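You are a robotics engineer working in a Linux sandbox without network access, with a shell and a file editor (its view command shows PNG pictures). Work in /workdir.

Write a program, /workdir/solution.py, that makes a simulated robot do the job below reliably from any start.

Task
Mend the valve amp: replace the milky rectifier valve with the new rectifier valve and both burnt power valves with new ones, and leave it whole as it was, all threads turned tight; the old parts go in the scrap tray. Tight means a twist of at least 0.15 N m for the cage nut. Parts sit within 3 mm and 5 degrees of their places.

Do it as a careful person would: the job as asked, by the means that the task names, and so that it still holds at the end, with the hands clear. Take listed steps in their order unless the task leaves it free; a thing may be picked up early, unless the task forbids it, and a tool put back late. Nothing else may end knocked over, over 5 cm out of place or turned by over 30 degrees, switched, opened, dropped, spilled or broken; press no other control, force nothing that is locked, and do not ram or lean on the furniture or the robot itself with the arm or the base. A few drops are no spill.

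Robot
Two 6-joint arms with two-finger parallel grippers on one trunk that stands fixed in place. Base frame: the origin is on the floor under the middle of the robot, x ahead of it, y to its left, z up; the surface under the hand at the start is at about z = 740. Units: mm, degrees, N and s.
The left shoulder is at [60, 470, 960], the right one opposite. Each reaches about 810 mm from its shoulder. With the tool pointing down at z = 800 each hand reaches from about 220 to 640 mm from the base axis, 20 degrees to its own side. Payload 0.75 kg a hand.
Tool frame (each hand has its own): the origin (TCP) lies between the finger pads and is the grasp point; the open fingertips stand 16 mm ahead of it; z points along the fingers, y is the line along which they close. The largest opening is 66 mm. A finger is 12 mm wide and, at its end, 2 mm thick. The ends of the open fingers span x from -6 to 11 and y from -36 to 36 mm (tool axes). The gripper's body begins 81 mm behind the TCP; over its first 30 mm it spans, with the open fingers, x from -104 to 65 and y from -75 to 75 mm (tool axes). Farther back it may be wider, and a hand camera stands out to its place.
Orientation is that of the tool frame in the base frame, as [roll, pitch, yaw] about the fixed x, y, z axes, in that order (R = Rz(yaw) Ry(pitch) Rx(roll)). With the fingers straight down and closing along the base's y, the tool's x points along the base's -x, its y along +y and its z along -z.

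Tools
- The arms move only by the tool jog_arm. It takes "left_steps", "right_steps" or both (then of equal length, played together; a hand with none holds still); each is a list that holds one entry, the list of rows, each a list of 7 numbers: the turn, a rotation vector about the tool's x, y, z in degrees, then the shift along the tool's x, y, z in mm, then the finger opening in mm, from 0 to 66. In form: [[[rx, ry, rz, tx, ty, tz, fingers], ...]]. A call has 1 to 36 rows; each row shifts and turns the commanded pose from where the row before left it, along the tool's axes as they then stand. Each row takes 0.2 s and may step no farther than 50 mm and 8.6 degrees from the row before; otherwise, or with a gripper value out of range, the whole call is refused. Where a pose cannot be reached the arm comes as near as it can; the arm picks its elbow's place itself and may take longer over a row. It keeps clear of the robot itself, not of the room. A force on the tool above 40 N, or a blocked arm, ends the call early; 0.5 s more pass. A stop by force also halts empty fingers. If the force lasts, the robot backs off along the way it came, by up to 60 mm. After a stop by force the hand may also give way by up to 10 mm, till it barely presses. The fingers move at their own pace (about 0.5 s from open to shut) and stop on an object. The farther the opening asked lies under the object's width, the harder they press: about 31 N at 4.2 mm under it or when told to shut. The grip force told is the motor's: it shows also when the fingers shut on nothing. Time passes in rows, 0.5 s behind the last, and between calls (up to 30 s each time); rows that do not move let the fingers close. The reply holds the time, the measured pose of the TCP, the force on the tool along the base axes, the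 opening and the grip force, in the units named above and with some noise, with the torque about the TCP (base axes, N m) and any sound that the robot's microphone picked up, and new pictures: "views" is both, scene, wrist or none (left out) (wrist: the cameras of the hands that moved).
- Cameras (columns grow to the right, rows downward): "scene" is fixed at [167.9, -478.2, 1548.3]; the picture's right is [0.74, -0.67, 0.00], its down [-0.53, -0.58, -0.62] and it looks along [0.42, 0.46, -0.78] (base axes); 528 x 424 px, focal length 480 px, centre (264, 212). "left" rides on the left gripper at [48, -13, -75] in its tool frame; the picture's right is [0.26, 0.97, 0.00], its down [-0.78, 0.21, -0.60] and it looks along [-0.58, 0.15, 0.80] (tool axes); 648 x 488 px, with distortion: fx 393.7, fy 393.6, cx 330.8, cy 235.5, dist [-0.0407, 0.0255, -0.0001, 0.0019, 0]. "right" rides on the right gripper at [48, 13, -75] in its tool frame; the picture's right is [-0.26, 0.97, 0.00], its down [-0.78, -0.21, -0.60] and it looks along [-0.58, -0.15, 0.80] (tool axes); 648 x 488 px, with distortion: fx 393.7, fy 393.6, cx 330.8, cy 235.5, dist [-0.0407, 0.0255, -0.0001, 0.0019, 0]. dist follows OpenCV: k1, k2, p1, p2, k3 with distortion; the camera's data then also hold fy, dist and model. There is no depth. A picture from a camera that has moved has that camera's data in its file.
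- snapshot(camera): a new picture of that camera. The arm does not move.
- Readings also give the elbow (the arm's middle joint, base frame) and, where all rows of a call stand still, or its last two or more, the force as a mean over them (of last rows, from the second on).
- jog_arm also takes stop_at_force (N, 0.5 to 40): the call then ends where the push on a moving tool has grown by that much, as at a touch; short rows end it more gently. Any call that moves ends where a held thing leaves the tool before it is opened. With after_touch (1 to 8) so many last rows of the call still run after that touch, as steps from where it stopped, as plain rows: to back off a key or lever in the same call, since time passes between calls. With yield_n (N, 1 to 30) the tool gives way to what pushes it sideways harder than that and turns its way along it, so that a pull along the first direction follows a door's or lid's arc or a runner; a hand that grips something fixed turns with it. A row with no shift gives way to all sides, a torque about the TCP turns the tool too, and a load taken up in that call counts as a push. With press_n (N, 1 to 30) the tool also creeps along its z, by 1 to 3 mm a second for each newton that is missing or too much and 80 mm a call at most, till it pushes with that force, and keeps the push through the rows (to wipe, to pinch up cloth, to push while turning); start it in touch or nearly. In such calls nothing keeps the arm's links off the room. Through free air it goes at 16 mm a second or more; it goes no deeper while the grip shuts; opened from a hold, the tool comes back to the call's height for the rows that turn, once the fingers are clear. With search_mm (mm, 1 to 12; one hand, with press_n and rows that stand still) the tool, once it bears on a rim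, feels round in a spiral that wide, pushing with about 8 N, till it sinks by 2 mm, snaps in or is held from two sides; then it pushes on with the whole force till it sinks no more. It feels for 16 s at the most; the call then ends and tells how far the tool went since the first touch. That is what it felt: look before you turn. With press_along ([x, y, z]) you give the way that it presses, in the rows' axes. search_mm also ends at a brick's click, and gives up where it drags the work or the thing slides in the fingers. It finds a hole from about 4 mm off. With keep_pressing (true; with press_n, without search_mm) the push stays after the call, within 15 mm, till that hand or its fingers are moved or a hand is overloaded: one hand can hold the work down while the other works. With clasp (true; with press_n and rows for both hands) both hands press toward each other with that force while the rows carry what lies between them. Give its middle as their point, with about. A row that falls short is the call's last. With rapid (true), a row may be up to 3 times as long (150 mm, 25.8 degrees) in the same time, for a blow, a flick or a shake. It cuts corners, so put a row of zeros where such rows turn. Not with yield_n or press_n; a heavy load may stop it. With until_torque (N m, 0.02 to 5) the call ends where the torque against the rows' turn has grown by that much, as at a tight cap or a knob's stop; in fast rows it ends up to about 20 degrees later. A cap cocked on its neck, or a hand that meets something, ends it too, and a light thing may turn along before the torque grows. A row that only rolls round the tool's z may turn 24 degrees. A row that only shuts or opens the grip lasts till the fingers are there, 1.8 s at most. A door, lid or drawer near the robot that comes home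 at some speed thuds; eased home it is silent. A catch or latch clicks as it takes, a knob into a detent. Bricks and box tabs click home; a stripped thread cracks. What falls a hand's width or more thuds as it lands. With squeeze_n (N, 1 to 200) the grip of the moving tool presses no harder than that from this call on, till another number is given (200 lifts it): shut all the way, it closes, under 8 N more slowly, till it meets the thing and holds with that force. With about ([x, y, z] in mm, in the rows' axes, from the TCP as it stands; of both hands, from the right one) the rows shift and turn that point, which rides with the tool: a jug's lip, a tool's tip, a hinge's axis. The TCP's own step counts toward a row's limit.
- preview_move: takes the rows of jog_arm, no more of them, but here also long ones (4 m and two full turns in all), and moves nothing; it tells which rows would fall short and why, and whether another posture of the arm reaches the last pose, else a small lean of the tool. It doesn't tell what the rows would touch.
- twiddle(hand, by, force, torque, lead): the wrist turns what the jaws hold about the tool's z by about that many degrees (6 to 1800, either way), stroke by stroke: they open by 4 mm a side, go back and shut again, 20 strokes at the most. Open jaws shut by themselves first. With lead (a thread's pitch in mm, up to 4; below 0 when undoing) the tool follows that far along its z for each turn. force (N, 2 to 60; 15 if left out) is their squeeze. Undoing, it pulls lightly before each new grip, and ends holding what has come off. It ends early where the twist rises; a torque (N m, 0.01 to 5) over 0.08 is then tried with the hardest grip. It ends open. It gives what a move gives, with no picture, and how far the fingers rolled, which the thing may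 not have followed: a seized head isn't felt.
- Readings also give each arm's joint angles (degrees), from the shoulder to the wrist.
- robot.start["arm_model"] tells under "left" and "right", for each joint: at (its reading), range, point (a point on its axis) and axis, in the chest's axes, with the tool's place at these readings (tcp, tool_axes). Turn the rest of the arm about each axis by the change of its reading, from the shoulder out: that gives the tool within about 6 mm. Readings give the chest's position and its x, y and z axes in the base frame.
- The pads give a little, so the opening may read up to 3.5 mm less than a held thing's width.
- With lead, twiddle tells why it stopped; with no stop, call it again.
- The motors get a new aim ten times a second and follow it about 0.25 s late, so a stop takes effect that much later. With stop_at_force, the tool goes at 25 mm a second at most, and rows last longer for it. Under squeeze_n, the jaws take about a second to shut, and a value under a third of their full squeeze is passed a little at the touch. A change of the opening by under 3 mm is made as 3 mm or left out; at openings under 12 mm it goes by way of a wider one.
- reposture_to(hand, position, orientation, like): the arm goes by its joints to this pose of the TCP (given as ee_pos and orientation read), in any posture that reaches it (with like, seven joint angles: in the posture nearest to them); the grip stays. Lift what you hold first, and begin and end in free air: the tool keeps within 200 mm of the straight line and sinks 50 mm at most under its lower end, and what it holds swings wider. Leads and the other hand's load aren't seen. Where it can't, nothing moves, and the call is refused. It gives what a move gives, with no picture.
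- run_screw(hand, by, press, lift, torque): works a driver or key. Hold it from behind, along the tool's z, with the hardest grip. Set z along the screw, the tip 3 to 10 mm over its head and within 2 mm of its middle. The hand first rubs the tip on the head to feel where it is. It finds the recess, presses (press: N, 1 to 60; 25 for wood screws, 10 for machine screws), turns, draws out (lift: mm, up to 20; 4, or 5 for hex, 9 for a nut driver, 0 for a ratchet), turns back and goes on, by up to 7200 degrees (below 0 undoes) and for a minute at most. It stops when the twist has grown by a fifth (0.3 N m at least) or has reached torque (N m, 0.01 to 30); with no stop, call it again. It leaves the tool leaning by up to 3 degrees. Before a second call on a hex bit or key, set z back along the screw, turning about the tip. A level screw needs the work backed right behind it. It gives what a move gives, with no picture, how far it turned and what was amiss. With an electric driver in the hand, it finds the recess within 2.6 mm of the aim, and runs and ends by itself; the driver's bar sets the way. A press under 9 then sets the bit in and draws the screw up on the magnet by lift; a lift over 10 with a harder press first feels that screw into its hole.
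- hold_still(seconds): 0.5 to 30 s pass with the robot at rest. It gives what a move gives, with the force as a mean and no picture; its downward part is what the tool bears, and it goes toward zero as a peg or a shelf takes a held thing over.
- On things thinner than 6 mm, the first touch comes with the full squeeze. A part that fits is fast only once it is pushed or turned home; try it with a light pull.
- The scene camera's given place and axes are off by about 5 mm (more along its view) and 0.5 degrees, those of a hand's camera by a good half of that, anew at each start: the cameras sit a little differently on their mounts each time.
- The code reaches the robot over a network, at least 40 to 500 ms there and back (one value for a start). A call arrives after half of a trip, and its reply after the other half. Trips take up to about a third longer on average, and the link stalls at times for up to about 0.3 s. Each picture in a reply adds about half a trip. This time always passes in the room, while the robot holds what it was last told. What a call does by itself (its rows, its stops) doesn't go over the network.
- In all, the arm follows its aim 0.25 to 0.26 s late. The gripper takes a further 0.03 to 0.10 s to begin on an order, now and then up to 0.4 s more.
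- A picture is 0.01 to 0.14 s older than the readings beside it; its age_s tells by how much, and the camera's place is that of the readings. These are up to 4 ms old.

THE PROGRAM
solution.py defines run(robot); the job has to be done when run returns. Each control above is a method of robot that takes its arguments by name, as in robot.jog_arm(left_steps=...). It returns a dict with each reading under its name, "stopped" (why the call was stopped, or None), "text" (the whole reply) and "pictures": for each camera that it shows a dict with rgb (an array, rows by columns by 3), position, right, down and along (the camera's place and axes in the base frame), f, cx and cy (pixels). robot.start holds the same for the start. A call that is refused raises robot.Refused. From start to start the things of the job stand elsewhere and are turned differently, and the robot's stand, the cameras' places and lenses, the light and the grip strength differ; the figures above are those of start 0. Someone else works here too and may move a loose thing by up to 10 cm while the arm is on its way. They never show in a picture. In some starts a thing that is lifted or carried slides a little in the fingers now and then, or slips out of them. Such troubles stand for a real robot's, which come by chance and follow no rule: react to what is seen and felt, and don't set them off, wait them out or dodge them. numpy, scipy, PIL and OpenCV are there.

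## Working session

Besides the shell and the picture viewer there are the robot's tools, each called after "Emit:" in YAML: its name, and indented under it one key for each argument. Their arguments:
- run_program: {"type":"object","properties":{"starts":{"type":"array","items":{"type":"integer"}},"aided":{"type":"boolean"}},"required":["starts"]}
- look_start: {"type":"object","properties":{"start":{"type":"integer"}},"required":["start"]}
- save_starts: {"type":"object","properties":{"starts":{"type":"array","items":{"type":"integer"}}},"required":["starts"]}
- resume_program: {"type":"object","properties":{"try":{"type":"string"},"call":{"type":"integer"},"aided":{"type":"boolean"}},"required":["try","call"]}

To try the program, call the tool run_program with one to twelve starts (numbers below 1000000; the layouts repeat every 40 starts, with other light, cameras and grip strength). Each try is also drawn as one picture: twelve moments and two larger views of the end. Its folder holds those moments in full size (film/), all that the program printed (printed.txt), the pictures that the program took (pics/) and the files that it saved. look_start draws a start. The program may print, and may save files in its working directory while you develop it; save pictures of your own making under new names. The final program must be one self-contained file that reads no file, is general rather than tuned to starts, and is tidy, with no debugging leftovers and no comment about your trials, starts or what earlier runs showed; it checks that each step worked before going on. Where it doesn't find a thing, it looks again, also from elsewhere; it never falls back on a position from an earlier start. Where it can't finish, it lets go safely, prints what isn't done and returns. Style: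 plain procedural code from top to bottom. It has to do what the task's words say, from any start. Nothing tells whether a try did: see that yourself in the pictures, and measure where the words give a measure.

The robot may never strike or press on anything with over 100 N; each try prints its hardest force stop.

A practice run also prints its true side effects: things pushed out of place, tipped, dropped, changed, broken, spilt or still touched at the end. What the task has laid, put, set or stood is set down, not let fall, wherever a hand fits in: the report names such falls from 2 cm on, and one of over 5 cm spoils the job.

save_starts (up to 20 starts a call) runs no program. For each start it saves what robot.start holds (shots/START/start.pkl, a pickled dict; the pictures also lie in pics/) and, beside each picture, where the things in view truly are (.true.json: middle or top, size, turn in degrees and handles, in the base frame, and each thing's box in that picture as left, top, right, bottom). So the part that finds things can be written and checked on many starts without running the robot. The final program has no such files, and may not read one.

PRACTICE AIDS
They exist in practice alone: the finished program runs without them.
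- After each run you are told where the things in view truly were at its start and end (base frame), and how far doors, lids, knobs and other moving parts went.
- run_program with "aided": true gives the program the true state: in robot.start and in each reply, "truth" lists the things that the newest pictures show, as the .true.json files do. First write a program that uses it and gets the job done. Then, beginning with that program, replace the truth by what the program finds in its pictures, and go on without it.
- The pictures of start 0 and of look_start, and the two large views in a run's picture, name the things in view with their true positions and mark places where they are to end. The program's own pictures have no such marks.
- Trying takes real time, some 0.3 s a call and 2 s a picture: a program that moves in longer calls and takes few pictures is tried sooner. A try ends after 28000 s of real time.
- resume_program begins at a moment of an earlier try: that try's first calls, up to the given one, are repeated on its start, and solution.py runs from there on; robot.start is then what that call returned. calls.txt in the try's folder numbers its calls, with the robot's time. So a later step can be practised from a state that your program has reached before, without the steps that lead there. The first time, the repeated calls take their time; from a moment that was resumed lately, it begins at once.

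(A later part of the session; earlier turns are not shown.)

```bash
cd /workdir && cat src/f_job.py
```

```text
# ---------------------------------------------------------------- handling things

SPOTS = [(x, y) for x in (-130, -180, -230) for y in range(-180, 181, 60)]        # on the table before the amp


def grip_at(height, way, tilt, back=0.0, roll=0.0):
    """A hand's pose, in a thing's axes, that has the pads on its upright axis or so far back from it."""
    return hand_pose(0, 0, height, way, tilt) @ turn(z=roll) @ inv(place(*PADS) @ place(z=back))


def width_at(thing, grip):
    return thing["widths"][np.abs(grip[:3, 1]).argmax()]


def opening_for(thing, grip):
    return min(width_at(thing, grip) + (10 if thing["parent"] is None and doubt_about(thing) is FALLEN else 16), 66)


def choose_grip(cell, arms, thing, pose, grips, goals, ample, enough=1.0):
    """Of these grips on a thing at this pose, the first that leaves the joints and the hand ample room, here and at
    its goals, or else the roomiest. A loose round thing may be spun for that. Gives (arm, spin, grip) or None."""
    def room(arm, spin, grip):
        hand = pose @ turn(z=spin) @ grip
        if hand[2, 2] > -0.5 or abs(hand[2, 1]) > 0.5:
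            return 0
        poses = [hand @ place(z=-70), hand @ place(z=-35), hand, up(hand, 35), *[goal @ grip for goal in goals]]
        least, but = ease(arm, *poses), [thing, other_arm(cell, arm)["hand"]]
        for gap, checked in ((opening_for(thing, grip), poses), (66, poses[:1])):
            least = min(least, 2 * clearance(cell, arm, checked, gap, but).min()) if least > enough else least
        return least

    spins = sorted(range(-165, 181, 15), key=abs) if thing["round"] and thing["parent"] is not thing["seat"]["parent"] else [0]
    best = None
    for choice in [(arm, spin, grip) for arm in arms for grip in grips for spin in spins]:
        if enough < ample and (found := room(*choice)) > enough:
            best, enough = choice, found
    return best


def way_to_grip(cell, thing):
    """One of a thing's usual grips with its own arm, or else any grip with any arm. Gives (arm, spin, grip) or None."""
    arms = thing["arm"], other_arm(cell, thing["arm"])
    return (choose_grip(cell, arms[:1], thing, world_pose(thing), thing["grips"], thing["goals"], 13)
            or choose_grip(cell, arms, thing, world_pose(thing), thing["other_grips"], (), 4))


def approach(cell, arm, thing, grip):
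    """Brings the open fingers around a thing, by sight."""
    park(cell, other_arm(cell, arm))
    travel(cell, arm, world_pose(thing) @ grip @ place(z=-70))
    sight(cell, arm, thing)
    if clearance(cell, arm, [world_pose(thing) @ grip @ place(z=-35)], but=[thing])[0] < 5:
        set_grip(arm, opening_for(thing, grip))
    move(arm, world_pose(thing) @ grip @ place(z=-35), within=3)
    sight(cell, arm, thing)
    set_grip(arm, opening_for(thing, grip))
    move(arm, world_pose(thing) @ grip, pace=10, within=1.6)


def lift(arm, thing, grip, height, most):
    """Shuts the fingers on a thing and draws it up. Tells whether it rose by this height under `most` newtons."""
    set_grip(arm, 0)
    if abs(arm["gap"] + 1.6 - width_at(thing, grip)) > 4:
        raise Trouble(f"the fingers missed the {thing['name']}")
    in_hand = inv(where(arm)) @ world_pose(thing)
    in_hand[1, 3] -= carry(in_hand @ grip, PADS)[1]
    if not pull(arm, height, most):
        return False
    thing.update(pose=in_hand, parent=arm["hand"], held=True)
    arm["load"] = thing
    arm["lag_doubt"][:, 0, 0] += 0.1
    move(arm, up(where(arm), 34 - height), pace=10)
    return True


def pick(cell, thing):
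    """Has a hand lift a thing, by one of its usual grips or else in any way. Gives that hand."""
    for arm in cell["left"], cell["right"]:
        if arm["load"] is thing:
            return arm
    choice = way_to_grip(cell, thing)
    if choice is None:
        lose(cell, thing)
        raise Trouble(f"the {thing['name']} can't be reached")
    arm, spin, grip = choice
    thing["pose"] = thing["pose"] @ turn(z=spin)
    thing["well_held"] = arm is thing["arm"] and (among(grip, thing["grips"]) or among(thing, cell["old"]))
    approach(cell, arm, thing, grip)
    if not lift(arm, thing, grip, 14, thing["pull"]):
        raise Trouble(f"the {thing['name']} is held fast")
    return arm


def take(cell, thing):
    """Takes a thing up by a grip that serves for its job; if it lies badly for that, it is first moved and turned."""
    for _ in range(4):
        arm = pick(cell, thing)
        if thing["well_held"]:
            return
        put_down(cell, arm)
    raise Trouble(f"the {thing['name']} can't be turned the right way")


def let_go(arm, parent, slack):
    """Opens the fingers by so much; the load stays on its new parent."""
    if arm["load"] is not None:
        attach(arm["load"], parent)
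    arm["load"] = None
    arm["lag_doubt"][:, 0, 0] += 0.1
    set_grip(arm, min(arm["gap"] + slack, 66))


def release(arm, parent=None):
    """Lets go and backs away."""
    let_go(arm, parent, 16)
    ends = [up(where(arm) @ place(z=-back), rise) for back, rise in ((45, 25), (0, 50), (45, 0), (0, 0))]
    move(arm, max(ends, key=lambda end: ease(arm, end) > 0), pace=12)
    set_grip(arm, 66)


def put_down(cell, arm):
    """Sets the load on a free spot of the table: the right way up, and within reach of its best grips, if the hand can."""
    thing = arm["load"]

    def on_table(hand):
        return up(hand, TABLE - carry(hand @ thing["pose"], corners_of(thing))[:, 2].min())

    def awry(tilt):
        hand = on_table(hand_pose(0, 0, 0, 0, tilt))
        if min(carry(hand, shape["points"])[:, 2].min() for shape in arm["hand"]["parts"][:4]) < TABLE + 7:
            return np.inf
        return min(abs(lean(hand @ thing["pose"]) - abs(rest)) + 15 * rank for rank, rest in enumerate(thing["tilts"]))

    def goal(spot, way):
        return on_table(cell["amp"]["pose"] @ hand_pose(*spot, 0, way, tilt))

    def best_place():
        for grips, goals in (thing["grips"], thing["goals"]), (thing["other_grips"][:2], ()), (thing["other_grips"][2:18], ()):
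            for each in free:
                if choose_grip(cell, [thing["arm"]], thing, goal(*each) @ thing["pose"], grips, goals, 4.1, 4):
                    return each
        return free[0]

    look(cell, [arm], [(thing, IN_HAND)])
    tilt = min(range(-80, 81), key=awry)
    spots = sorted(SPOTS, key=lambda spot: norm(np.subtract(spot, thing["spot"])))
    free = [(spot, way) for spot in spots for way in sorted(range(-150, 181, 30), key=lambda way: abs(way - 90))
            if ease(arm, goal(spot, way), up(goal(spot, way), 60)) > 6
            and clearance(cell, arm, [up(goal(spot, way), 13)])[0] > 11]
    if not free:
        raise Trouble(f"there is no room for the {thing['name']}")
    spot, way = best_place()
    travel(cell, arm, up(goal(spot, way), 40))
    look(cell, [arm], [(thing, IN_HAND)])
    move(arm, up(goal(spot, way), 12), within=4)
    lower(arm, goal(spot, way))
    release(arm)
    settle(cell, thing)
    sight(cell, arm, thing)
    settle(cell, thing)


def mate(cell, arms, home, depth):
    """Lines the first arm's load up over its home on the amp, by sight, and feels it onto what guides it there.
    `depth` is how far above its home it first touches. Gives the hand's pose that has it home."""
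    arm, thing = arms[0], arms[0]["load"]

    def goal(height, x=0.0, y=0.0):
        return place(x, y, height) @ cell["amp"]["pose"] @ home @ inv(thing["pose"])

    def foot():
        return thing["pose"][:3, 3]

    move(arm, goal(depth + 14), pace=10, within=3, point=foot())
    seen = look(cell, arms, [(thing, IN_HAND)])
    for x, y in ((0, 0), (0, -1.2), (-1.2, 0), (0, 1.2), (1.2, 0)):
        for _ in range(4):
            move(arm, goal(depth + 5, x, y), pace=10, within=1, point=foot())
            if look(cell, arms, [(thing, IN_HAND)]):
                seen = True
                if norm(miss_of(arm, goal(depth + 5, x, y), foot())[:2]) < 1.2:
                    break
        if not seen:
            raise Trouble(f"the {thing['name']} can't be seen in the fingers")
        ring = [(x + 1.5 * np.cos(angle), y + 1.5 * np.sin(angle)) for angle in np.radians(range(0, 541, 30))]
        for wiggle in [], [], ring:
            push(arm, [goal(depth - 2, *spot) for spot in ((x, y), *wiggle, (x, y))], -3, foot())
            if miss_of(arm, goal(depth), foot())[2] < -2.5:
                return goal(0)
    raise Trouble(f"the {thing['name']} didn't go on")


def check_home(cell, arms, thing, home, spread):
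    """Looks whether a thing that was let go sits at its home on the amp."""
    thing["pose"] = home.copy()
    seen = look(cell, arms, [(thing, spread)])
    x, y, z = (thing["pose"] - home)[:3, 3]
    if not (seen and np.hypot(x, y) < 3 and -4 < z < 2 and lean(thing["pose"]) < 3.5):
        lose(cell, thing)
        raise Trouble(f"the {thing['name']} isn't down in its place")


# ---------------------------------------------------------------- the steps of the job

NUT_GRIP = hand_pose(0, 0, 13.5, 90, 15) @ place(-2, 0, -10)
HALF_STROKE = np.array([0, 0, 0, 0, 0, 30])
NUT_HOME, CAGE_HOME = place(0, STUD, DECK + 3), place(z=DECK)
THREAD = 6.0                      # how high the nut rises on the stud before it comes free, at 1 mm a turn


def loose_thing(name, arm, pose, parts, parent=None, round=False, tilts=(0,), yaws=range(-90, 90, 8), **more):
    """A thing that an arm looks after. It rests at these yaws and tilts, the right one first; with a parent, it is in its seat.
    One that is handled also has: its widths along its axes, its usual grips, the goals that those must reach,
    other grips, the pull that it may take, and the spot where it is best put down."""
    seat = None if parent is None else body(pose, parent=parent)
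    return body(pose, parts, parent, name=name, arm=arm, seat=seat, round=round, tilts=tilts, yaws=yaws, **more)


def valve_thing(name, arm, pose, parent, kind, grips, goals=()):
    height, width = kind["height"], kind["glass"] + kind["base"]
    others = [grip_at(at, 0, side * tilt, back) for back in (0, 4) for at in (height - 32, height - 18, 22)
              for tilt in (90, 70, 110, 50, 130, 35, 145) for side in (1, -1)]
    return loose_thing(name, arm, pose, valve_shape(kind, name == "new valve"), parent, True, (93, -93, 0), kind=kind,
                       widths=(width, width), grips=[grip_at(height - 26, *grip) for grip in grips],
                       goals=goals, other_grips=others, pull=32, spot=(-130, 0))


def nut_grips(askew):
    """Grips for a nut in any stance, across its rim or else on its faces, and so many degrees askew."""
    tilts = [side * tilt for tilt in (48, 138, 25, 65, 115, 160, 0, 90, 180) for side in (1, -1)]
    return ([grip_at(12 if abs(tilt) <= 90 else 8, 0, tilt, 2.5, askew) for tilt in tilts]
            + [grip_at(9, 0, 90, back, roll + askew) for back in (0, 4) for roll in (90, -90)])


def list_things(cell, amp):
    """Notes the things of the job; the tray and the holder are as yet only guessed, to the amp's left and right."""
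    left, right = cell["left"], cell["right"]
    tray = loose_thing("scrap tray", left, amp["pose"] @ place(0, 300), tray_shape(), yaws=range(-45, 45, 5))
    holder = loose_thing("valve holder", right, amp["pose"] @ place(-20, -250), holder_shape())
    across = [grip_at(114, way, tilt) for tilt in (0, 20, -20, 40, -40) for way in (90, -90)]
    along = [grip_at(111, way, side * tilt) for tilt in (50, 60, 70, 78) for side in (1, -1) for way in (0, 180)]
    cage = loose_thing("cage", right, CAGE_HOME, cage_shape(), amp, False, (0, 90, -90), widths=(15, 60),
                       grips=[grip_at(114, 90, tilt) for tilt in (40, 44, 48)],
                       goals=[amp["pose"] @ up(CAGE_HOME, height) for height in (0, 115)],
                       other_grips=across + along, pull=15, spot=(-230, 0))
    nut = loose_thing("nut", right, NUT_HOME, nut_shape(), amp, True, (0, 90, -90, 180), range(-90, 90, 20),
                      widths=(24, 24, 18), grips=[NUT_GRIP], goals=(),
                      other_grips=nut_grips(0) + nut_grips(22) + nut_grips(-22), pull=15, spot=(-130, -60))
    old, new = [], []
    for y, x, kind in zip(SOCKETS, SLOTS, KINDS):
        home = place(0, y, SEATED)
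        way = bearing(left, carry(amp["pose"], home[:3, 3])) - heading(amp["pose"])
        old.append(valve_thing("old valve", left, home @ turn(z=way), amp, kind, [(0, tilt) for tilt in range(42, 55, 2)]))
        new.append(valve_thing("new valve", right, place(x, 0, 4), holder, kind,
                               [(way, tilt) for way in (66, 24, 45) for tilt in (30, 24, 36, 18, 12, 48, 54)],
                               [amp["pose"] @ up(home, height) for height in (0, 60)]))
    cell.update(amp=amp, tray=tray, holder=holder, cage=cage, nut=nut, old=old, new=new)
    cell["things"] += [amp, tray, holder, cage, nut, *old, *new]


def survey(cell):
    """Finds the amp with both hands, then the scrap tray and the holder of new valves."""
    arms = cell["left"], cell["right"]
    if "amp" not in cell:
        hands, (one, two) = zip(*[find_amp(cell, arm) for arm in arms])
        amp = body(shifted(one, gap_between(one, two) / 2), amp_shape(), name="amp")
        for arm, hand in zip(arms, hands):
            arm["hand"]["pose"] = amp["pose"] @ hand
            learn_warp(arm)
        list_things(cell, amp)
    find(cell, cell["tray"])
    find(cell, cell["holder"])


def twirl(arm, nut, way, rounds, torque):
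    """Turns the nut by rounds of three strokes of the wrist, an eighth of a turn each; way 1 tightens.
    The hand ends open. Tells whether the nut resisted with this torque."""
    pose = world_pose(nut["parent"]) @ place(0, STUD, nut["pose"][2, 3]) @ NUT_GRIP
    move(arm, pose, within=1.5)
    aim, half = aim_for(arm, joints_for(arm, pose)), HALF_STROKE * way
    regrip = [(aim - half, 33), (aim - half, 33), (aim - half, 0)]
    stroke = [(aim + half, 0), (aim + half, 0), (aim + half, 33)]
    for _ in range(rounds):
        play(arm, regrip, rest=0)
        if abs(arm["gap"] + 1.6 - nut["widths"][0]) > 5:
            raise Trouble("the fingers missed the nut")
        if play(arm, (stroke + regrip) * 2 + stroke, rest=0, until_torque=torque):
            set_grip(arm, 33)
            return True
        nut["pose"][2, 3] = np.clip(nut["pose"][2, 3] - way * 3 / 8, NUT_HOME[2, 3], NUT_HOME[2, 3] + THREAD)
    play(arm, [(aim, 33)])
    return False


def lift_nut(arm, nut):
    """Tries to lift the nut right after an undoing half stroke, since a fresh grip can turn it back into its thread."""
    aim = aim_for(arm, arm["joints"])
    play(arm, [(aim + HALF_STROKE, 33), (aim + HALF_STROKE, 33), (aim + HALF_STROKE, 0), (aim, 0)])
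    if lift(arm, nut, NUT_GRIP, 5, 9):
        return True
    set_grip(arm, 33)
    return False


def take_nut_off(cell):
    right, nut = cell["right"], cell["nut"]
    if nut["parent"] is cell["amp"]:
        approach(cell, right, nut, NUT_GRIP)
        for count in range(12):
            twirl(right, nut, -1, 3, 1.5)
            if count >= 5 and lift_nut(right, nut):
                break
        else:
            raise Trouble("the nut doesn't come off")
    set_nut_aside(cell, DECK + 1.5)


def set_nut_aside(cell, level):
    """Moves the nut to the table if it is in a hand, or has fallen onto something above this level."""
    nut = cell["nut"]
    if nut["held"] or carry(world_pose(nut), corners_of(nut))[:, 2].min() > TABLE + level:
        put_down(cell, pick(cell, nut))


def take_cage_off(cell):
    amp, cage = cell["amp"], cell["cage"]
    arm = pick(cell, cage)
    for height in (45, 110):
        over = amp["pose"] @ up(CAGE_HOME, height)
        x, y, z = (over - world_pose(cage))[:3, 3]
        if np.hypot(x, y) < 20 and z > 0:
            move(arm, over @ inv(cage["pose"]), pace=10, within=4)
    put_down(cell, arm)


def scrap_valve(cell, number):
    left, tray, valve = cell["left"], cell["tray"], cell["old"][number]

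    def in_tray():
        return np.abs(carry(inv(tray["pose"]) @ world_pose(valve), middle_of(valve))).max() < 65

    def lay():
        tilt = min(range(-40, 41), key=lambda tilt: abs(lean(hand_pose(0, 0, 0, 0, tilt) @ valve["pose"]) - 93))
        pose = hand_pose(0, 0, 0, 180 if tilt < 0 else 0, tilt)
        middle, base = carry(pose @ valve["pose"], [middle_of(valve), (0, 0, 12)])
        return tray["pose"] @ place(-middle[0], 38 * (1 - number) - middle[1], 4 + valve["kind"]["base"] - base[2]) @ pose

    if not valve["held"] and in_tray() and way_to_grip(cell, valve) is None:
        return
    take(cell, valve)
    travel(cell, left, up(lay(), 70))
    if not look(cell, [left], [(tray, ON_TABLE), (valve, IN_HAND)]):
        lose(cell, tray)
        raise Trouble("the scrap tray isn't where it was")
    move(left, up(lay(), 40), up(lay(), 14), pace=15, within=3)
    lower(left, lay())
    let_go(left, None, 9)
    move(left, up(where(left), 60), pace=15)
    set_grip(left, 66)
    move(left, up(where(left), 50))
    if not look(cell, [left], [(valve, (8, 8, 4, 8, 8, 0)), (tray, ON_TABLE)]):
        find(cell, valve)
    if not in_tray():
        raise Trouble("an old valve isn't in the scrap tray")


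def fit_valve(cell, number):
    left, right, amp, valve = cell["left"], cell["right"], cell["amp"], cell["new"][number]
    home = place(0, SOCKETS[number], SEATED)
    take(cell, valve)
    travel(cell, right, amp["pose"] @ up(home, 40) @ inv(valve["pose"]))
    travel(cell, left, facing(left, carry(amp["pose"] @ home, (0, 0, 25)), -50, 15, 280))
    goal = mate(cell, [right, left], home, 12)
    right["heard"] = ""
    for force in range(6, 43, 4):
        push(right, [goal], -force)
        if "snap" in right["heard"] or right["force"][2] > 30:
            break
    release(right, amp)
    check_home(cell, [right, left], valve, home, (1, 1, 3, 2, 2, 0))


def put_cage_on(cell):
    left, right, amp, cage = cell["left"], cell["right"], cell["amp"], cell["cage"]
    take(cell, cage)
    travel(cell, right, amp["pose"] @ up(CAGE_HOME, 112) @ inv(cage["pose"]))
    travel(cell, left, facing(left, carry(amp["pose"], (0, 50, 110)), -35, 15, 330))
    for height in (105, 60):
        look(cell, [right, left], [(cage, IN_HAND)])
        move(right, amp["pose"] @ up(CAGE_HOME, height) @ inv(cage["pose"]), pace=10, within=2.5)
    lower(right, mate(cell, [right, left], CAGE_HOME, 14))
    release(right, amp)
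    check_home(cell, [right, left], cage, CAGE_HOME, (2, 2, 3, 2, 2, 1))


def put_nut_on(cell):
    right, amp, nut = cell["right"], cell["amp"], cell["nut"]
    take(cell, nut)
    travel(cell, right, amp["pose"] @ up(NUT_HOME, 40) @ inv(nut["pose"]))
    push(right, [up(mate(cell, [right], NUT_HOME, 12.5), THREAD - 1)], -3)
    release(right, amp)
    check_home(cell, [right], nut, up(NUT_HOME, THREAD), (1.5, 1.5, 2, 1, 1, 0))


def tighten_nut(cell):
    """Runs the nut down till it is seen to be down and resists more twist than the job asks for, three times over."""
    right, nut = cell["right"], cell["nut"]
    if nut["parent"] is not cell["amp"]:
        put_nut_on(cell)
    approach(cell, right, nut, NUT_GRIP)
    for _ in range(10):
        firm = all(twirl(right, nut, 1, rounds, 0.2) for rounds in (3, 1, 1))
        nut["pose"] = place(0, STUD, nut["pose"][2, 3])
        look(cell, [right], [(nut, (0, 0, 1.5, 0, 0, 0))])
        if firm and nut["pose"][2, 3] < NUT_HOME[2, 3] + 1.8:
            return release(right)
    raise Trouble("the nut doesn't come tight")


STEPS = [("find the amp, the scrap tray and the new valves", survey),
         ("take the cage nut off", take_nut_off),
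         ("take the cage off", take_cage_off),
         ("clear the amp's top", set_nut_aside, 8),
         ("scrap the milky rectifier valve", scrap_valve, 0),
         ("scrap the first burnt power valve", scrap_valve, 1),
         ("scrap the second burnt power valve", scrap_valve, 2),
         ("fit the new rectifier valve", fit_valve, 0),
         ("fit the first new power valve", fit_valve, 1),
         ("fit the second new power valve", fit_valve, 2),
         ("put the cage back", put_cage_on),
         ("put the cage nut back", put_nut_on),
         ("turn the cage nut tight", tighten_nut)]
```

```bash
cd /workdir && cat src/g_run.py src/a_geom.py src/b_shapes.py
```

```text
# ---------------------------------------------------------------- the job as a whole

def recover(cell):
    """After trouble: frees the hands from the work, and finds what is lost."""
    for arm in cell["left"], cell["right"]:
        note(arm, arm["robot"].hold_still(seconds=0.5))
        load = arm["load"]
        if load is not None and arm["gap"] > 5:
            pull(arm, 20, 12)
        elif arm["gap"] < 60 or where(arm)[2, 3] < TABLE + 220:
            if load is not None:
                lose(cell, load)
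            release(arm)
    if cell["lost"] is not None:
        find(cell, cell["lost"])


def attempt(robot, cell, step, *arguments):
    """Does a step, beginning it anew after trouble. Tells whether it worked."""
    for count in range(7):
        try:
            if count:
                recover(cell)
            step(cell, *arguments)
            return True
        except (Trouble, robot.Refused) as trouble:
            print(f"Trouble: {trouble}.")
    return False


def withdraw(cell, arm):
    """Sets down what a hand still holds, and takes the hand away from the work."""
    cell["lost"] = None
    if arm["load"] is not None:
        put_down(cell, arm)
    park(cell, arm)


def run(robot):
    left, right = new_arm(robot, "left"), new_arm(robot, "right")
    cell = dict(left=left, right=right, lost=None, things=[left["hand"], right["hand"], body(np.eye(4), stand_shape())])
    for number, (_, *step) in enumerate(STEPS):
        if not attempt(robot, cell, *step):
            print("Not done:", "; ".join(text for text, *_ in STEPS[number:]) + ".")
            break
    else:
        print("The amp is mended.")
    for arm in sorted((left, right), key=lambda arm: arm["load"] is not None):
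        attempt(robot, cell, withdraw, arm)
import cv2
import numpy as np
from scipy.spatial import ConvexHull
from scipy.spatial.transform import Rotation

# ---------------------------------------------------------------- poses (4 x 4, mm and degrees)

inv = np.linalg.inv
norm = np.linalg.norm


def place(x=0.0, y=0.0, z=0.0):
    pose = np.eye(4)
    pose[:3, 3] = x, y, z
    return pose


def turn(x=0.0, y=0.0, z=0.0):
    """The pose of a rotation vector."""
    pose = np.eye(4)
    pose[:3, :3] = cv2.Rodrigues(np.radians([x, y, z], dtype=float))[0]
    return pose


def rotvec(matrix):
    return Rotation.from_matrix(matrix[:3, :3]).as_rotvec(degrees=True)


def shifted(pose, step):
    """The pose shifted and turned by six numbers in its own axes."""
    return pose @ place(*step[:3]) @ turn(*step[3:])


def carry(pose, points):
    return np.asarray(points, float) @ pose[:3, :3].T + pose[:3, 3]


def heading(pose):
    """The turn about the vertical, told by the y axis, which stays level in things that lie on their side."""
    return np.degrees(np.arctan2(-pose[0, 1], pose[1, 1]))


def lean(pose):
    return np.degrees(np.arccos(np.clip(pose[2, 2], -1, 1)))


def upright(x, y, z, yaw=0.0):
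    return place(x, y, z) @ turn(z=yaw)


def up(pose, height):
    return place(z=height) @ pose


def gap_between(one, two):
    """The second pose in the axes of the first: shift and rotation vector."""
    relative = inv(one) @ two
    return np.concatenate([relative[:3, 3], rotvec(relative)])


def hand_pose(x, y, z, way=0.0, tilt=0.0):
    """Fingers down, then tilted so that they point toward the compass direction `way`."""
    return upright(x, y, z, way) @ turn(y=180 - tilt)


# ---------------------------------------------------------------- shapes: things are sets of convex parts

def part(points, look=None, fallen=None, opaque=True, solid=True, plain=False, nearest=20.0):
    """A convex part. `look` tells how it differs from its surroundings in (light, red, yellow), and `fallen` tells
    that where it differs for a thing that isn't upright. (0, 0, 0) accepts any contrast; an empty look has no outline.
    A plain part is a background against which other things stand out. From under `nearest` mm, a part isn't looked for."""
    points = np.asarray(points, float)
    hull = ConvexHull(points)
    planes = hull.equations
    one, corner = np.divmod(np.arange(hull.neighbors.size), 3)
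    two = hull.neighbors.ravel()
    crease = (one < two) & (norm(planes[one] - planes[two], axis=1) > 1e-6)
    one, two, corner = one[crease], two[crease], corner[crease]
    ends = np.stack([hull.simplices[one, (corner + 1) % 3], hull.simplices[one, (corner + 2) % 3]], 1)
    return dict(points=points, ends=ends, one=planes[one], two=planes[two], planes=np.unique(planes.round(6), axis=0),
                looks=(look, look if fallen is None else fallen), opaque=opaque, solid=solid, plain=plain, nearest=nearest)


def box(xs, ys, zs, rounding=0.0):
    """The corner points of a box, which may have rounded edges."""
    signs = np.array([(i, j, k) for i in (-1, 1) for j in (-1, 1) for k in (-1, 1)])
    spans = np.array([xs, ys, zs], float)
    middle, half = spans.mean(1), np.ptp(spans, axis=1) / 2
    if not rounding:
        return middle + signs * half
    ways = np.array([(i, j, k) for i in (0, 1) for j in (0, 1) for k in (0, 1)][1:], float)
    ways /= norm(ways, axis=1)[:, None]
    return (middle + signs[:, None] * (half - rounding + rounding * ways)).reshape(-1, 3)


def turned(profile, x=0.0, y=0.0, sides=32):
    """The points of an upright round body, from its (height, radius) pairs."""
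    angles = np.arange(sides) * 2 * np.pi / sides
    return np.array([(x + r * np.cos(a), y + r * np.sin(a), z) for z, r in profile for a in angles])


def dome(top, radius, height):
    return [(top - height + height * np.sin(a), radius * np.cos(a)) for a in np.radians([0, 18, 36, 54, 72, 85])]


# ---------------------------------------------------------------- the things of the job and the hands

TABLE = 740.0
DECK = 54.0                       # the amp's top, over the table
SOCKETS = (57.0, 0.0, -57.0)      # along the amp, from its middle; the first takes the rectifier
SEATED = 56.0                     # a valve's foot in its socket, over the table
STUD = -124.0                     # along the amp; the cage's other tab sits on a pin opposite
SLOTS = (64.0, 0.0, -64.0)        # along the holder; the first holds the rectifier
RECTIFIER = dict(height=90.5, glass=16.1, base=17.4, mica=13.9)
POWER = dict(height=82.0, glass=14.2, base=15.8, mica=12.4)
KINDS = (RECTIFIER, POWER, POWER)

ANY, DARK, PALE, LIGHTER, DARKER = (0, 0, 0), (-1, -1, -1), (1, -2, 0), (1, 0, 0), (-1, 0, 0)
RED, BRASS, YELLOW, GREY = (0, 3, 0), (0, 0, 4), (0, -2, 3), (-0.5, -2, -3)


def rod(low, high, radius, look=None, x=0.0, y=0.0, **more):
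    return part(turned([(low, radius), (high, radius)], x, y), look, **more)


def disc(z, radius, look, x=0.0, y=0.0, **more):
    return rod(z - 0.1, z, radius, look, x, y, opaque=False, **more)


def amp_shape():
    """Origin on the table under the middle socket; x points away from the front panel."""
    shell = np.concatenate([box((x, 135.3), (-150, 150), (z, DECK), 2) for x, z in ((-43, 8.3), (-44, 49))])
    parts = [part(box((-44, 135.3), (-150, 150), (8.3, DECK), 2), plain=True),
             part(shell, RED, opaque=False),
             part(box((-43.8, -43.7), (-148.6, 148.6), (9.6, 52.8)), (1, -2, 1), opaque=False),
             part(box((-66, -44), (-126, -110), (18, 34)), opaque=False),
             part(box((86.7, 116.9), (64.3, 137.7), (DECK, 120.1), 1), DARK),
             part(box((87, 117), (-138.2, -72.3), (DECK, 109.1), 1), DARK),
             part(box((74.6, 129.4), (72, 130), (55.2, 111.8), 5.8), DARK),
             part(box((74.6, 129.4), (-130.2, -80.7), (55.2, 100.6), 5.8), DARK),
             rod(DECK, 68, 3, y=-STUD), rod(DECK, 69.5, 2.8, (0, -2, 0), y=STUD)]
    for y, z, radius in ((32, 105, 15.1), (-8.2, 101, 12.1), (-44.4, 101, 12.1)):
        parts += [rod(DECK, z, radius, None, 104.2, y), disc(z, radius, PALE, 104.2, y)]
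    for y in (-40, 10, 60):
        parts.append(part(carry(place(0, y, 26.1) @ turn(y=-90), turned([(44, 10.6), (58, 8.5)])), (-1, 0, -1)))
    for y in SOCKETS:
        parts += [rod(DECK, 68.1, 16, PALE, y=y), disc(68.1, 4, DARKER, y=y)]
    return parts


def cage_shape():
    """Origin in the middle of its underside."""
    parts = [part(box((-28.5, 28.5), (-87.5, 87.5), (0, 99)), fallen=PALE),
             part(box((-6.7, 6.7), (-30, 30), (100, 120), 3), DARK),
             part(box((-29.1, 29.1), (-88.1, 88.1), (100.1, 100.2)), ANY, opaque=False)]
    for side in (-1, 1):
        parts += [part(box((-12, 12), (80 * side, 135 * side), (2.8, 2.9)), PALE), disc(2.9, 3.3, DARKER, y=side * STUD)]
    return parts


def nut_shape():
    """Origin in the middle of its underside."""
    faces = [disc(z + 0.05, radius - 0.2, ANY) for z, radius in ((0, 8), (6, 12), (18, 12))]
    return [rod(0, 6, 8, BRASS), rod(6, 18, 12, BRASS), disc(0.05, 3.1, DARKER), disc(18.05, 3.1, ANY, fallen=DARKER), *faces]


def valve_shape(kind, new):
    """Origin at the foot of its spigot."""
    height, glass, base, mica = kind.values()
    cap = dome(height, glass, 11)
    bulb = turned([(28, glass)] + cap)
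    parts = [rod(0, 12, 4, solid=False), rod(12, 33, base, ANY if kind is RECTIFIER else DARK, fallen=ANY)]
    if not new:
        return parts + [part(bulb, PALE) if kind is RECTIFIER else part(bulb, DARK, ANY)]
    return parts + [part(bulb, opaque=False), part(turned(cap), ANY, ()), rod(39.7, 40.2, mica, LIGHTER, fallen=ANY),
                    rod(height - 19, height - 18.5, mica, fallen=ANY), rod(40.4, height - 19, 7.3, DARKER, fallen=()),
                    rod(30, height - 8, 9, fallen=GREY, opaque=False, nearest=280)]


def holder_shape():
    return [part(box((-93.8, 93.8), (-27.8, 27.8), (0, 16.2)), ANY, plain=True)]


def tray_shape():
    corners = [turned([(0, 11.7), (28.5, 11.7)], x, y, 16) for x in (-63.4, 63.4) for y in (-63.4, 63.4)]
    walls = [part(carry(turn(z=yaw), box((71, 75), (-75, 75), (0, 28.5))), opaque=False) for yaw in (0, 90, 180, 270)]
    return [part(np.concatenate(corners), YELLOW, opaque=False, solid=False),
            part(box((-72, 72), (-72, 72), (0, 4)), plain=True), *walls]


def stand_shape():
    return [part(box((-200, 170), (-600, 600), (TABLE, 835)), opaque=False)]


def hand_shape(gap, look=None):
    """In the tool's axes; only the fingers' ends can have a look."""
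    parts = [part(box((-35, 17), (-75, 75), (-105, -81))), part(box((-35, 25), (-25, 25), (-220, -105))),
             part(box((-104, -50), (-22, 22), (-140, -92))), part(box((42, 66), (-26, 26), (-120, -68)), opaque=False)]
    for side in (-1, 1):
        def piece(*levels):
            return [(x, side * (gap / 2 + y), z) for z, xs, ys in levels for x in xs for y in ys]
        waist = (-30.65, (-17.4, 18.6), (4.3, 20.9))
        parts += [part(piece((16.3, (-1.2, 8.8), (0, 1.75)), waist), look),
                  part(piece((-30, *waist[1:]), (-47, (-28, 28), (5.5, 26)), (-81, (-20, 20), (6, 26))))]
    return parts
```

```bash
cd /workdir && cat src/c_vision.py
```

```text
# ---------------------------------------------------------------- fitting shapes to pictures

ON_TABLE = (5, 5, 0, 0, 0, 3)                 # doubts about a pose, along and about its axes
FALLEN = (4, 4, 4, 5, 5, 5)
IN_HAND = (1.5, 0.6, 1.5, 0.7, 2.5, 0.7)
IN_PLACE = (0.5, 0.5, 0.5, 0.2, 0.2, 0.1)


def body(pose, parts=(), parent=None, spread=(0,) * 6, **more):
    """Something whose pose can be fitted; with a parent, the pose is relative to that body. `spread` is
    the doubt about it along and about its own axes or, if it is held, those of the hand."""
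    return dict(pose=pose.copy(), parts=parts, parent=parent, spread=np.array(spread, float), held=False,
                step=np.zeros(6), doubt=np.zeros((6, 6)), match=0.0, seen=0, **more)


def own_pose(thing):
    step = shifted(np.eye(4), thing["step"])
    return step @ thing["pose"] if thing["held"] else thing["pose"] @ step


def world_pose(thing):
    pose = own_pose(thing)
    return pose if thing["parent"] is None else world_pose(thing["parent"]) @ pose


def camera_pose(picture):
    u, _, v = np.linalg.svd(np.column_stack([picture["right"], picture["down"], picture["along"]]))
    pose = place(*picture["position"])
    pose[:3, :3] = u @ v
    return pose


def project(picture, points):
    """Pixels of points given in the camera's axes."""
    depth = np.maximum(points[..., 2], 1.0)
    x, y = np.clip(points[..., 0] / depth, -3, 3), np.clip(points[..., 1] / depth, -3, 3)
    k1, k2, p1, p2, _ = picture.get("dist", np.zeros(5))
    r2 = x * x + y * y
    k = 1 + k1 * r2 + k2 * r2 * r2
    u = x * k + 2 * p1 * x * y + p2 * (r2 + 2 * x * x)
    v = y * k + p1 * (r2 + 2 * y * y) + 2 * p2 * x * y
    return np.stack([picture["f"] * u + picture["cx"] - 0.5,
                     picture.get("fy", picture["f"]) * v + picture["cy"] - 0.5], -1)


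def shades(picture):
    """Per pixel: lightness, redness and yellowness, then the plain colours."""
    if "shades" not in picture:
        colour = cv2.GaussianBlur(picture["rgb"].astype(np.float32), (0, 0), 0.7)
        r, g, b = np.moveaxis(colour, 2, 0)
        total = r + g + b + 40
        picture["shades"] = np.dstack([np.log(total), (r - 2 * g + b) / total, (g - b) / total]), colour
    return picture["shades"]


def hidden(shape, eye, points, margin):
    """Which of the points a convex part, grown by the margin, hides from the eye."""
    planes = shape["planes"]
    start = planes[:, :3] @ eye + planes[:, 3] - margin
    slope = (points - eye) @ planes[:, :3].T
    cross = -start / np.where(np.abs(slope) < 1e-9, 1e-9, slope)
    enter = np.where(slope < -1e-9, cross, 0).max(1)
    leave = np.where(slope < -1e-9, 1, cross).min(1)
    return enter < np.minimum(leave, 1)


def outline(shape, look, parts, eye, spacing):
    """Points on a part's outline as seen from the eye, `spacing` radians apart, each with the way inward and
    its look. In front of another part of the same look, it has no outline."""
    facing = [planes[:, :3] @ eye + planes[:, 3] > 0 for planes in (shape["one"], shape["two"])]
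    a, b = shape["points"][shape["ends"][facing[0] != facing[1]].T]
    pieces = np.ceil(norm(b - a, axis=1) / 0.5).astype(int)
    edge = np.repeat(np.arange(len(a)), pieces)
    share = (np.arange(len(edge)) - np.repeat(np.cumsum(pieces) - pieces, pieces) + 0.5) / pieces[edge]
    points = a[edge] + share[:, None] * (b - a)[edge]
    inward = np.cross(points - eye, (b - a)[edge])
    angle = norm(inward, axis=1) / pieces[edge] / norm(points - eye, axis=1) ** 2
    inward *= (np.sign(inward @ (shape["points"].mean(0) - eye)) / (norm(inward, axis=1) + 1e-9))[:, None]
    pick = np.diff(np.floor(np.cumsum(angle) / spacing + 0.5), prepend=0) > 0
    points, inward = points[pick], inward[pick]
    for other in parts:
        if look == other["looks"][0] != ANY and other is not shape:
            pick = ~hidden(other, eye, 2 * (points - 0.5 * inward) - eye, 0)
            points, inward = points[pick], inward[pick]
    return points, inward, np.tile(np.float32(look), (len(points), 1))


def shows(shape, eye):
    """Whether a part is well away from the eye and, if it is flat, isn't seen edge-on."""
    offset = eye - shape["points"].mean(0)
    return norm(offset) > shape["nearest"] and (np.abs(offset[np.ptp(shape["points"], axis=0) < 0.3]) > 0.08 * norm(offset)).all()


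def usable(picture, pixels, border=0):
    """Which of these pixels lie in the picture, off its border and off what was masked in it."""
    height, width = picture["rgb"].shape[:2]
    u, v = np.moveaxis(np.rint(pixels).astype(int), -1, 0)
    inside = (u >= border) & (u < width - border) & (v >= border) & (v < height - border)
    return inside & (picture["mask"][v * inside, u * inside] == 0) if "mask" in picture else inside


def mask(picture, camera, things):
    """Masks the known things in a picture, all but their plain parts."""
    picture["mask"] = np.zeros(picture["rgb"].shape[:2], np.uint8)
    for thing in things:
        for shape in thing["parts"]:
            ahead = carry(inv(world_pose(camera)) @ world_pose(thing), shape["points"])
            if shape["opaque"] and not shape["plain"] and ahead[:, 2].min() > 15:
                cv2.fillConvexPoly(picture["mask"], cv2.convexHull(np.int32(project(picture, ahead))), 1)
    picture["mask"] = cv2.dilate(picture["mask"], np.ones((9, 9)))


def outlines(picture, camera, things, spacing=5.0):
    """For each thing, the points of its outline that the picture should show."""
    poses = [inv(world_pose(camera)) @ world_pose(thing) for thing in things]
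    eyes = [inv(pose)[:3, 3] for pose in poses]
    found = []
    for thing, pose, eye in zip(things, poses, eyes):
        looks = [shape["looks"][int(lean(world_pose(thing)) > 45)] for shape in thing["parts"]]
        rims = [outline(shape, look, thing["parts"], eye, spacing / picture["f"])
                for shape, look in zip(thing["parts"], looks) if look and shows(shape, eye)]
        if not rims:
            continue
        points, inward, looks = (np.concatenate(column) for column in zip(*rims))
        ahead = carry(pose, points)
        pixels = project(picture, ahead)
        keep = np.flatnonzero((ahead[:, 2] > 15) & usable(picture, pixels, 5))
        for other, other_pose, other_eye in zip(things, poses, eyes):
            there = carry(inv(other_pose), ahead)
            for shape in other["parts"]:
                if shape["opaque"] and len(keep):
                    keep = keep[~hidden(shape, other_eye, there[keep], -0.3 if other is thing else 0.5)]
        if len(keep):
            normals = project(picture, carry(pose, points[keep] + 0.1 * inward[keep])) - pixels[keep]
            found.append(dict(picture=picture, camera=camera, thing=thing, points=points[keep], looks=looks[keep],
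                              normals=normals / (norm(normals, axis=1)[:, None] + 1e-12)))
    return found


def rim_pixels(rim):
    return project(rim["picture"], carry(inv(world_pose(rim["camera"])) @ world_pose(rim["thing"]), rim["points"]))


def contrast(looks, slopes):
    """How strongly a change of shades, going inward, fits a look: about 1 for a faint edge."""
    signed = np.einsum("...k,...k", looks, slopes)
    return np.where(looks.any(-1), signed, norm(slopes * (1, 2, 2), axis=-1)) / 0.05


def find_edges(rim, reach):
    """Looks across the outline for the edge that fits best; notes where it lies and how clear it is."""
    pixels, normals = rim_pixels(rim), rim["normals"]
    steps = np.arange(-reach - 3, reach + 4)
    line = pixels[:, None] + steps[:, None] * normals[:, None]
    along = normals[:, None, ::-1] * (1, -1)
    slopes = []
    for image in shades(rim["picture"]):
        profile = sum(cv2.remap(image, (line + k * along).astype(np.float32), None, cv2.INTER_LINEAR,
                                borderMode=cv2.BORDER_REPLICATE) for k in (-1.2, 0, 1.2)) / 3
        slopes.append((profile[:, 2:] - profile[:, :-2]) / 2)
    steps = steps[1:-1]
    strength = contrast(rim["looks"][:, None], slopes[0])
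    peak = (strength >= np.roll(strength, 1, 1)) & (strength >= np.roll(strength, -1, 1)) & (np.abs(steps) <= reach)
    merit = np.sqrt(np.clip(strength, 0, 6)) * peak * np.exp(-(steps / reach) ** 2)
    rows, best = np.arange(len(pixels)), merit.argmax(1).clip(2, len(steps) - 3)
    clear = (strength * peak)[rows, best]
    sharp = norm(slopes[1], axis=2)
    best += np.stack([sharp[rows, best + k] for k in (-1, 0, 1)]).argmax(0) - 1
    before, here, after = (sharp[rows, best + k] for k in (-1, 0, 1))
    offset = steps[best] + np.clip((before - after) / np.minimum(2 * (before - 2 * here + after), -1e-6), -0.6, 0.6)
    rim["edges"] = pixels + offset[:, None] * normals
    rim["clear"] = np.clip(clear * 2 - 1, 0, 1)


def misfit(rim):
    return ((rim_pixels(rim) - rim["edges"]) * rim["normals"]).sum(1)


def moving_parts(views):
    """The (body, axis) pairs that a fit may change."""
    bodies = {}
    for _, camera, things in views:
        for thing in (camera, *things):
            while thing is not None:
                bodies[id(thing)], thing = thing, thing["parent"]
    return [(thing, axis) for thing in bodies.values() for axis in np.flatnonzero(thing["spread"])]


def slopes_of(measure, free):
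    """A measure, and its change per unit of doubt in each free axis."""
    value, columns = measure(), []
    for thing, axis in free:
        thing["step"][axis] += 0.01
        columns.append((measure() - value) * thing["spread"][axis] / 0.01)
        thing["step"][axis] -= 0.01
    return value, np.stack(columns, -1)


def refine(views, reaches=(10, 6, 4, 3, 2), spacing=5.0):
    """Moves the bodies of the (picture, camera, things) views till their outlines lie on edges.
    Each thing is told which share of its outline matches; the number of matching points is returned."""
    free = moving_parts(views)
    rims = []
    for reach in reaches:
        rims = [rim for view in views for rim in outlines(*view, spacing)]
        if not rims:
            break
        for rim in rims:
            find_edges(rim, reach)
        clear = np.concatenate([rim["clear"] for rim in rims])
        if free:
            error, slopes = slopes_of(lambda: np.concatenate([misfit(rim) for rim in rims]), free)
            known = np.array([thing["step"][axis] / thing["spread"][axis] for thing, axis in free])
            change = np.zeros(len(free))
            for scale in reach * np.array([0.6, 0.4, 0.3, 0.25, 0.25]):
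                weights = clear / (1 + ((error + slopes @ change) / scale) ** 2) ** 2 / (1 + scale) ** 2
                doubt = inv(slopes.T * weights @ slopes + np.eye(len(free)))
                change = -doubt @ (slopes.T @ (weights * error) + known)
            for (thing, axis), amount, row in zip(free, change, doubt):
                thing["step"][axis] += amount * thing["spread"][axis]
                own, axes = [other is thing for other, _ in free], thing["spread"] > 0
                thing["doubt"][axis, axes] = row[own] * thing["spread"][axis] * thing["spread"][axes]
    total = 0.0
    for thing in {id(thing): thing for view in views for thing in view[2]}.values():
        hits = [rim["clear"] * (np.abs(misfit(rim)) < 1.2) for rim in rims if rim["thing"] is thing]
        hits = np.concatenate(hits) if hits else np.zeros(0)
        thing["seen"], thing["match"] = len(hits), hits.sum() / max(len(hits), 1)
        total += hits.sum()
    return total


def share_matched(things, caution=6):
    """The share of their outlines that matches; a short outline counts for less."""
    return sum(thing["match"] * thing["seen"] for thing in things) / (sum(thing["seen"] for thing in things) + caution)


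def gradients(picture, blur):
    key = "gradients", blur
    if key not in picture:
        image = cv2.GaussianBlur(shades(picture)[0], (0, 0), blur)
        picture[key] = np.stack(np.gradient(image, axis=(1, 0)), 2) * blur
    return picture[key]


def agreement(rim, blur, pixels):
    """For each set of pixels for an outline, how well it lies on fitting edges of the blurred picture."""
    picture, normals, looks = rim["picture"], np.float32(rim["normals"]), rim["looks"]
    inside = usable(picture, pixels)
    u, v = np.moveaxis(np.rint(pixels).astype(int), -1, 0) * inside
    change = gradients(picture, blur)[v, u]
    across = change[..., 0, :] * normals[..., :1] + change[..., 1, :] * normals[..., 1:]
    along = change[..., 0, :] * normals[..., 1:] - change[..., 1, :] * normals[..., :1]
    strength = contrast(looks, across) - 0.5 * np.abs(contrast(looks, along))
    return (inside * np.tanh(np.maximum(strength, 0) / 2)).sum(-1)


def search(views, tries=5):
    """Like refine, but from farther off: scatters guesses over the bodies' doubt and refines the best."""
    free = moving_parts(views)
    rims = [rim for view in views for rim in outlines(*view, 11.0)]
    if not rims:
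        return refine(views)
    motions = [slopes_of(lambda: rim_pixels(rim), free) for rim in rims]
    dice = np.random.default_rng(0)
    start = np.array([thing["step"][axis] / thing["spread"][axis] for thing, axis in free])
    guesses = dice.normal(size=(5000, len(free))) - start
    for blur, kept, jitter in ((6, 150, 0.3), (6, 100, 0.15), (3, 60, 0.08), (3, 40, 0)):
        merit = -0.5 * ((guesses + start) ** 2).sum(1)
        for rim, (pixels, slopes) in zip(rims, motions):
            merit += np.concatenate([agreement(rim, blur, pixels + np.einsum("ijk,gk->gij", slopes, some))
                                     for some in np.array_split(guesses, 10)])
        guesses = guesses[np.argsort(-merit)[:kept]]
        if jitter:
            nearby = guesses + jitter * dice.normal(size=(15, *guesses.shape))
            guesses = np.concatenate([guesses, nearby.reshape(-1, len(free))])
    slopes = np.concatenate([slopes.reshape(-1, len(free)) for _, slopes in motions])
    chosen = [np.zeros(len(free))]
    for guess in guesses:
        if len(chosen) <= tries and all(np.abs(slopes @ (guess - other)).mean() > 3 for other in chosen):
            chosen.append(guess)
    results = []
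    for guess in chosen:
        for (thing, axis), amount in zip(free, guess + start):
            thing["step"][axis] = amount * thing["spread"][axis]
        merit = refine(views, (10, 5, 3), 8.0)
        steps = np.array([thing["step"][axis] / thing["spread"][axis] for thing, axis in free])
        results.append((merit - 0.5 * steps @ steps, steps))
    for (thing, axis), amount in zip(free, max(results, key=lambda result: result[0])[1]):
        thing["step"][axis] = amount * thing["spread"][axis]
    return refine(views, (4, 3, 2))


def floor_map(things):
    """The height of the table and of all that stands on it, for squares of 2 mm around the robot."""
    floor = np.full((1000, 1000), TABLE, np.float32)
    solids = [carry(world_pose(thing), shape["points"]) for thing in things for shape in thing["parts"] if shape["solid"]]
    for points in sorted(solids, key=lambda points: points[:, 2].max()):
        cv2.fillConvexPoly(floor, cv2.convexHull(np.int32(points[:, :2] / 2 + 500)), points[:, 2].max())
    return floor


def resting(floor, thing, stance, spots):
    """Where a thing in this stance rests at these spots: on the level that bears the half of it."""
    ends = np.concatenate([shape["points"][shape["ends"]] for shape in thing["parts"] if shape["solid"]])
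    points = carry(stance, np.concatenate([ends[:, 0] + share * (ends[:, 1] - ends[:, 0]) for share in (0, 0.33, 0.67)]))
    under = np.unique(np.rint(points[:, :2] / 8), axis=0) * 8
    x, y = np.int32((spots[:, None, :2] + under) / 2 + 500).clip(0, 999).T
    return np.column_stack([spots[:, :2], np.sort(floor[y, x], axis=0)[len(under) // 2] - points[:, 2].min()])


def edge_maps(picture, look, width):
    """For each of 16 directions: how clearly an edge of this look, however faint, crosses a window around each pixel."""
    key = "edges", tuple(look), width
    if key not in picture:
        right, down = np.moveaxis(gradients(picture, 1.0), 2, 0)
        maps = picture[key] = np.zeros((16, *right.shape[:2]), np.int8)
        for way, angle in enumerate(np.arange(16, dtype=np.float32) * np.pi / 8):
            across = contrast(look, right * np.cos(angle) + down * np.sin(angle))
            along = contrast(look, right * np.sin(angle) - down * np.cos(angle))
            clear = np.tanh(np.maximum(across - 1.5 * np.abs(along) - 0.1, 0) / 0.5) * (picture.get("mask", 0) == 0)
            maps[way] = cv2.blur(cv2.dilate(np.uint8(100 * clear), np.ones((width, width))), (3, 3))
        maps -= np.int8(0.7 * maps.mean(0) + 10)
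    return picture[key]


def likeness(picture, camera, things, shifts, width):
    """How well the outline of these things lies on the picture's edges, for each of these shifts."""
    to_camera, merits = inv(world_pose(camera)), np.zeros(len(shifts))
    for rim in outlines(dict(f=picture["f"], cx=1250, cy=1250, rgb=np.empty((2500, 2500, 0))), camera, things, width):
        points = carry(world_pose(rim["thing"]), rim["points"]) + shifts[:, None]
        pixels = project(picture, np.float32(carry(to_camera, points)))
        inside = usable(picture, pixels)
        u, v = np.moveaxis(np.rint(pixels).astype(int), -1, 0) * inside
        ways = np.rint(np.arctan2(*rim["normals"].T[::-1]) * 8 / np.pi).astype(int) % 16
        for look in np.unique(rim["looks"], axis=0):
            own = (rim["looks"] == look).all(1)
            merits += (edge_maps(picture, look, width)[ways[own], v[:, own], u[:, own]] * inside[:, own]).sum(1, float)
    return merits


def doubt_about(thing):
    """The doubt about a loose thing: less if it stands upright on the table."""
    return ON_TABLE if abs(thing["pose"][2, 3] - TABLE) + lean(thing["pose"]) < 0.1 else FALLEN


def hunt(views, thing, stances, centre, reach, pitch, floor=None, guesses=()):
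    """Tries a thing in these stances at all places within reach of a centre, at its height or else on a floor.
    The likeliest poses and the guessed ones are fitted in full, and the best of those is kept."""
    side = np.arange(-reach, reach + 1, pitch)
    offsets = np.stack([*np.meshgrid(side, side), np.zeros((len(side), len(side)))], -1).reshape(-1, 3)
    spots, tiles = centre + offsets, np.rint(offsets / max(reach + 1, 60)) @ (1, 10, 0)
    places = np.array([spots if floor is None else resting(floor, thing, stance, spots) for stance in stances])
    bodies = views[0][2] + [camera for _, camera, _ in views]
    group = [other for other in bodies if thing is other or thing is other["parent"]]
    merits = np.zeros(places.shape[:2])
    for tile in np.unique(tiles):
        for row, stance, near in zip(merits, stances, places[:, tiles == tile]):
            thing["pose"], thing["step"] = place(*near.mean(0)) @ stance, np.zeros(6)
            for picture, camera, _ in views:
                row[tiles == tile] += likeness(picture, camera, group, near - near.mean(0), pitch // 2 * 2 + 3)
    poses, results = list(guesses), []
    for _ in range(6):
        k, n = np.unravel_index(merits.argmax(), merits.shape)
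        alike = [norm(rotvec(inv(stances[k]) @ stance)) < 25 for stance in stances]
        merits[np.ix_(alike, norm(spots - spots[n], axis=1) < 4 * pitch)] = -np.inf
        poses.append(place(*places[k, n]) @ stances[k])
    for pose in poses:
        thing["pose"] = pose
        thing["spread"] = np.array(doubt_about(thing), float)
        for other in bodies:
            other["step"] = np.zeros(6)
        search(views, 3)
        results.append((share_matched(group, 25), [dict(other) for other in bodies]))
    for other, state in zip(bodies, max(results, key=lambda result: result[0])[1]):
        other.update(state)
    refine(views, (3, 2))
```

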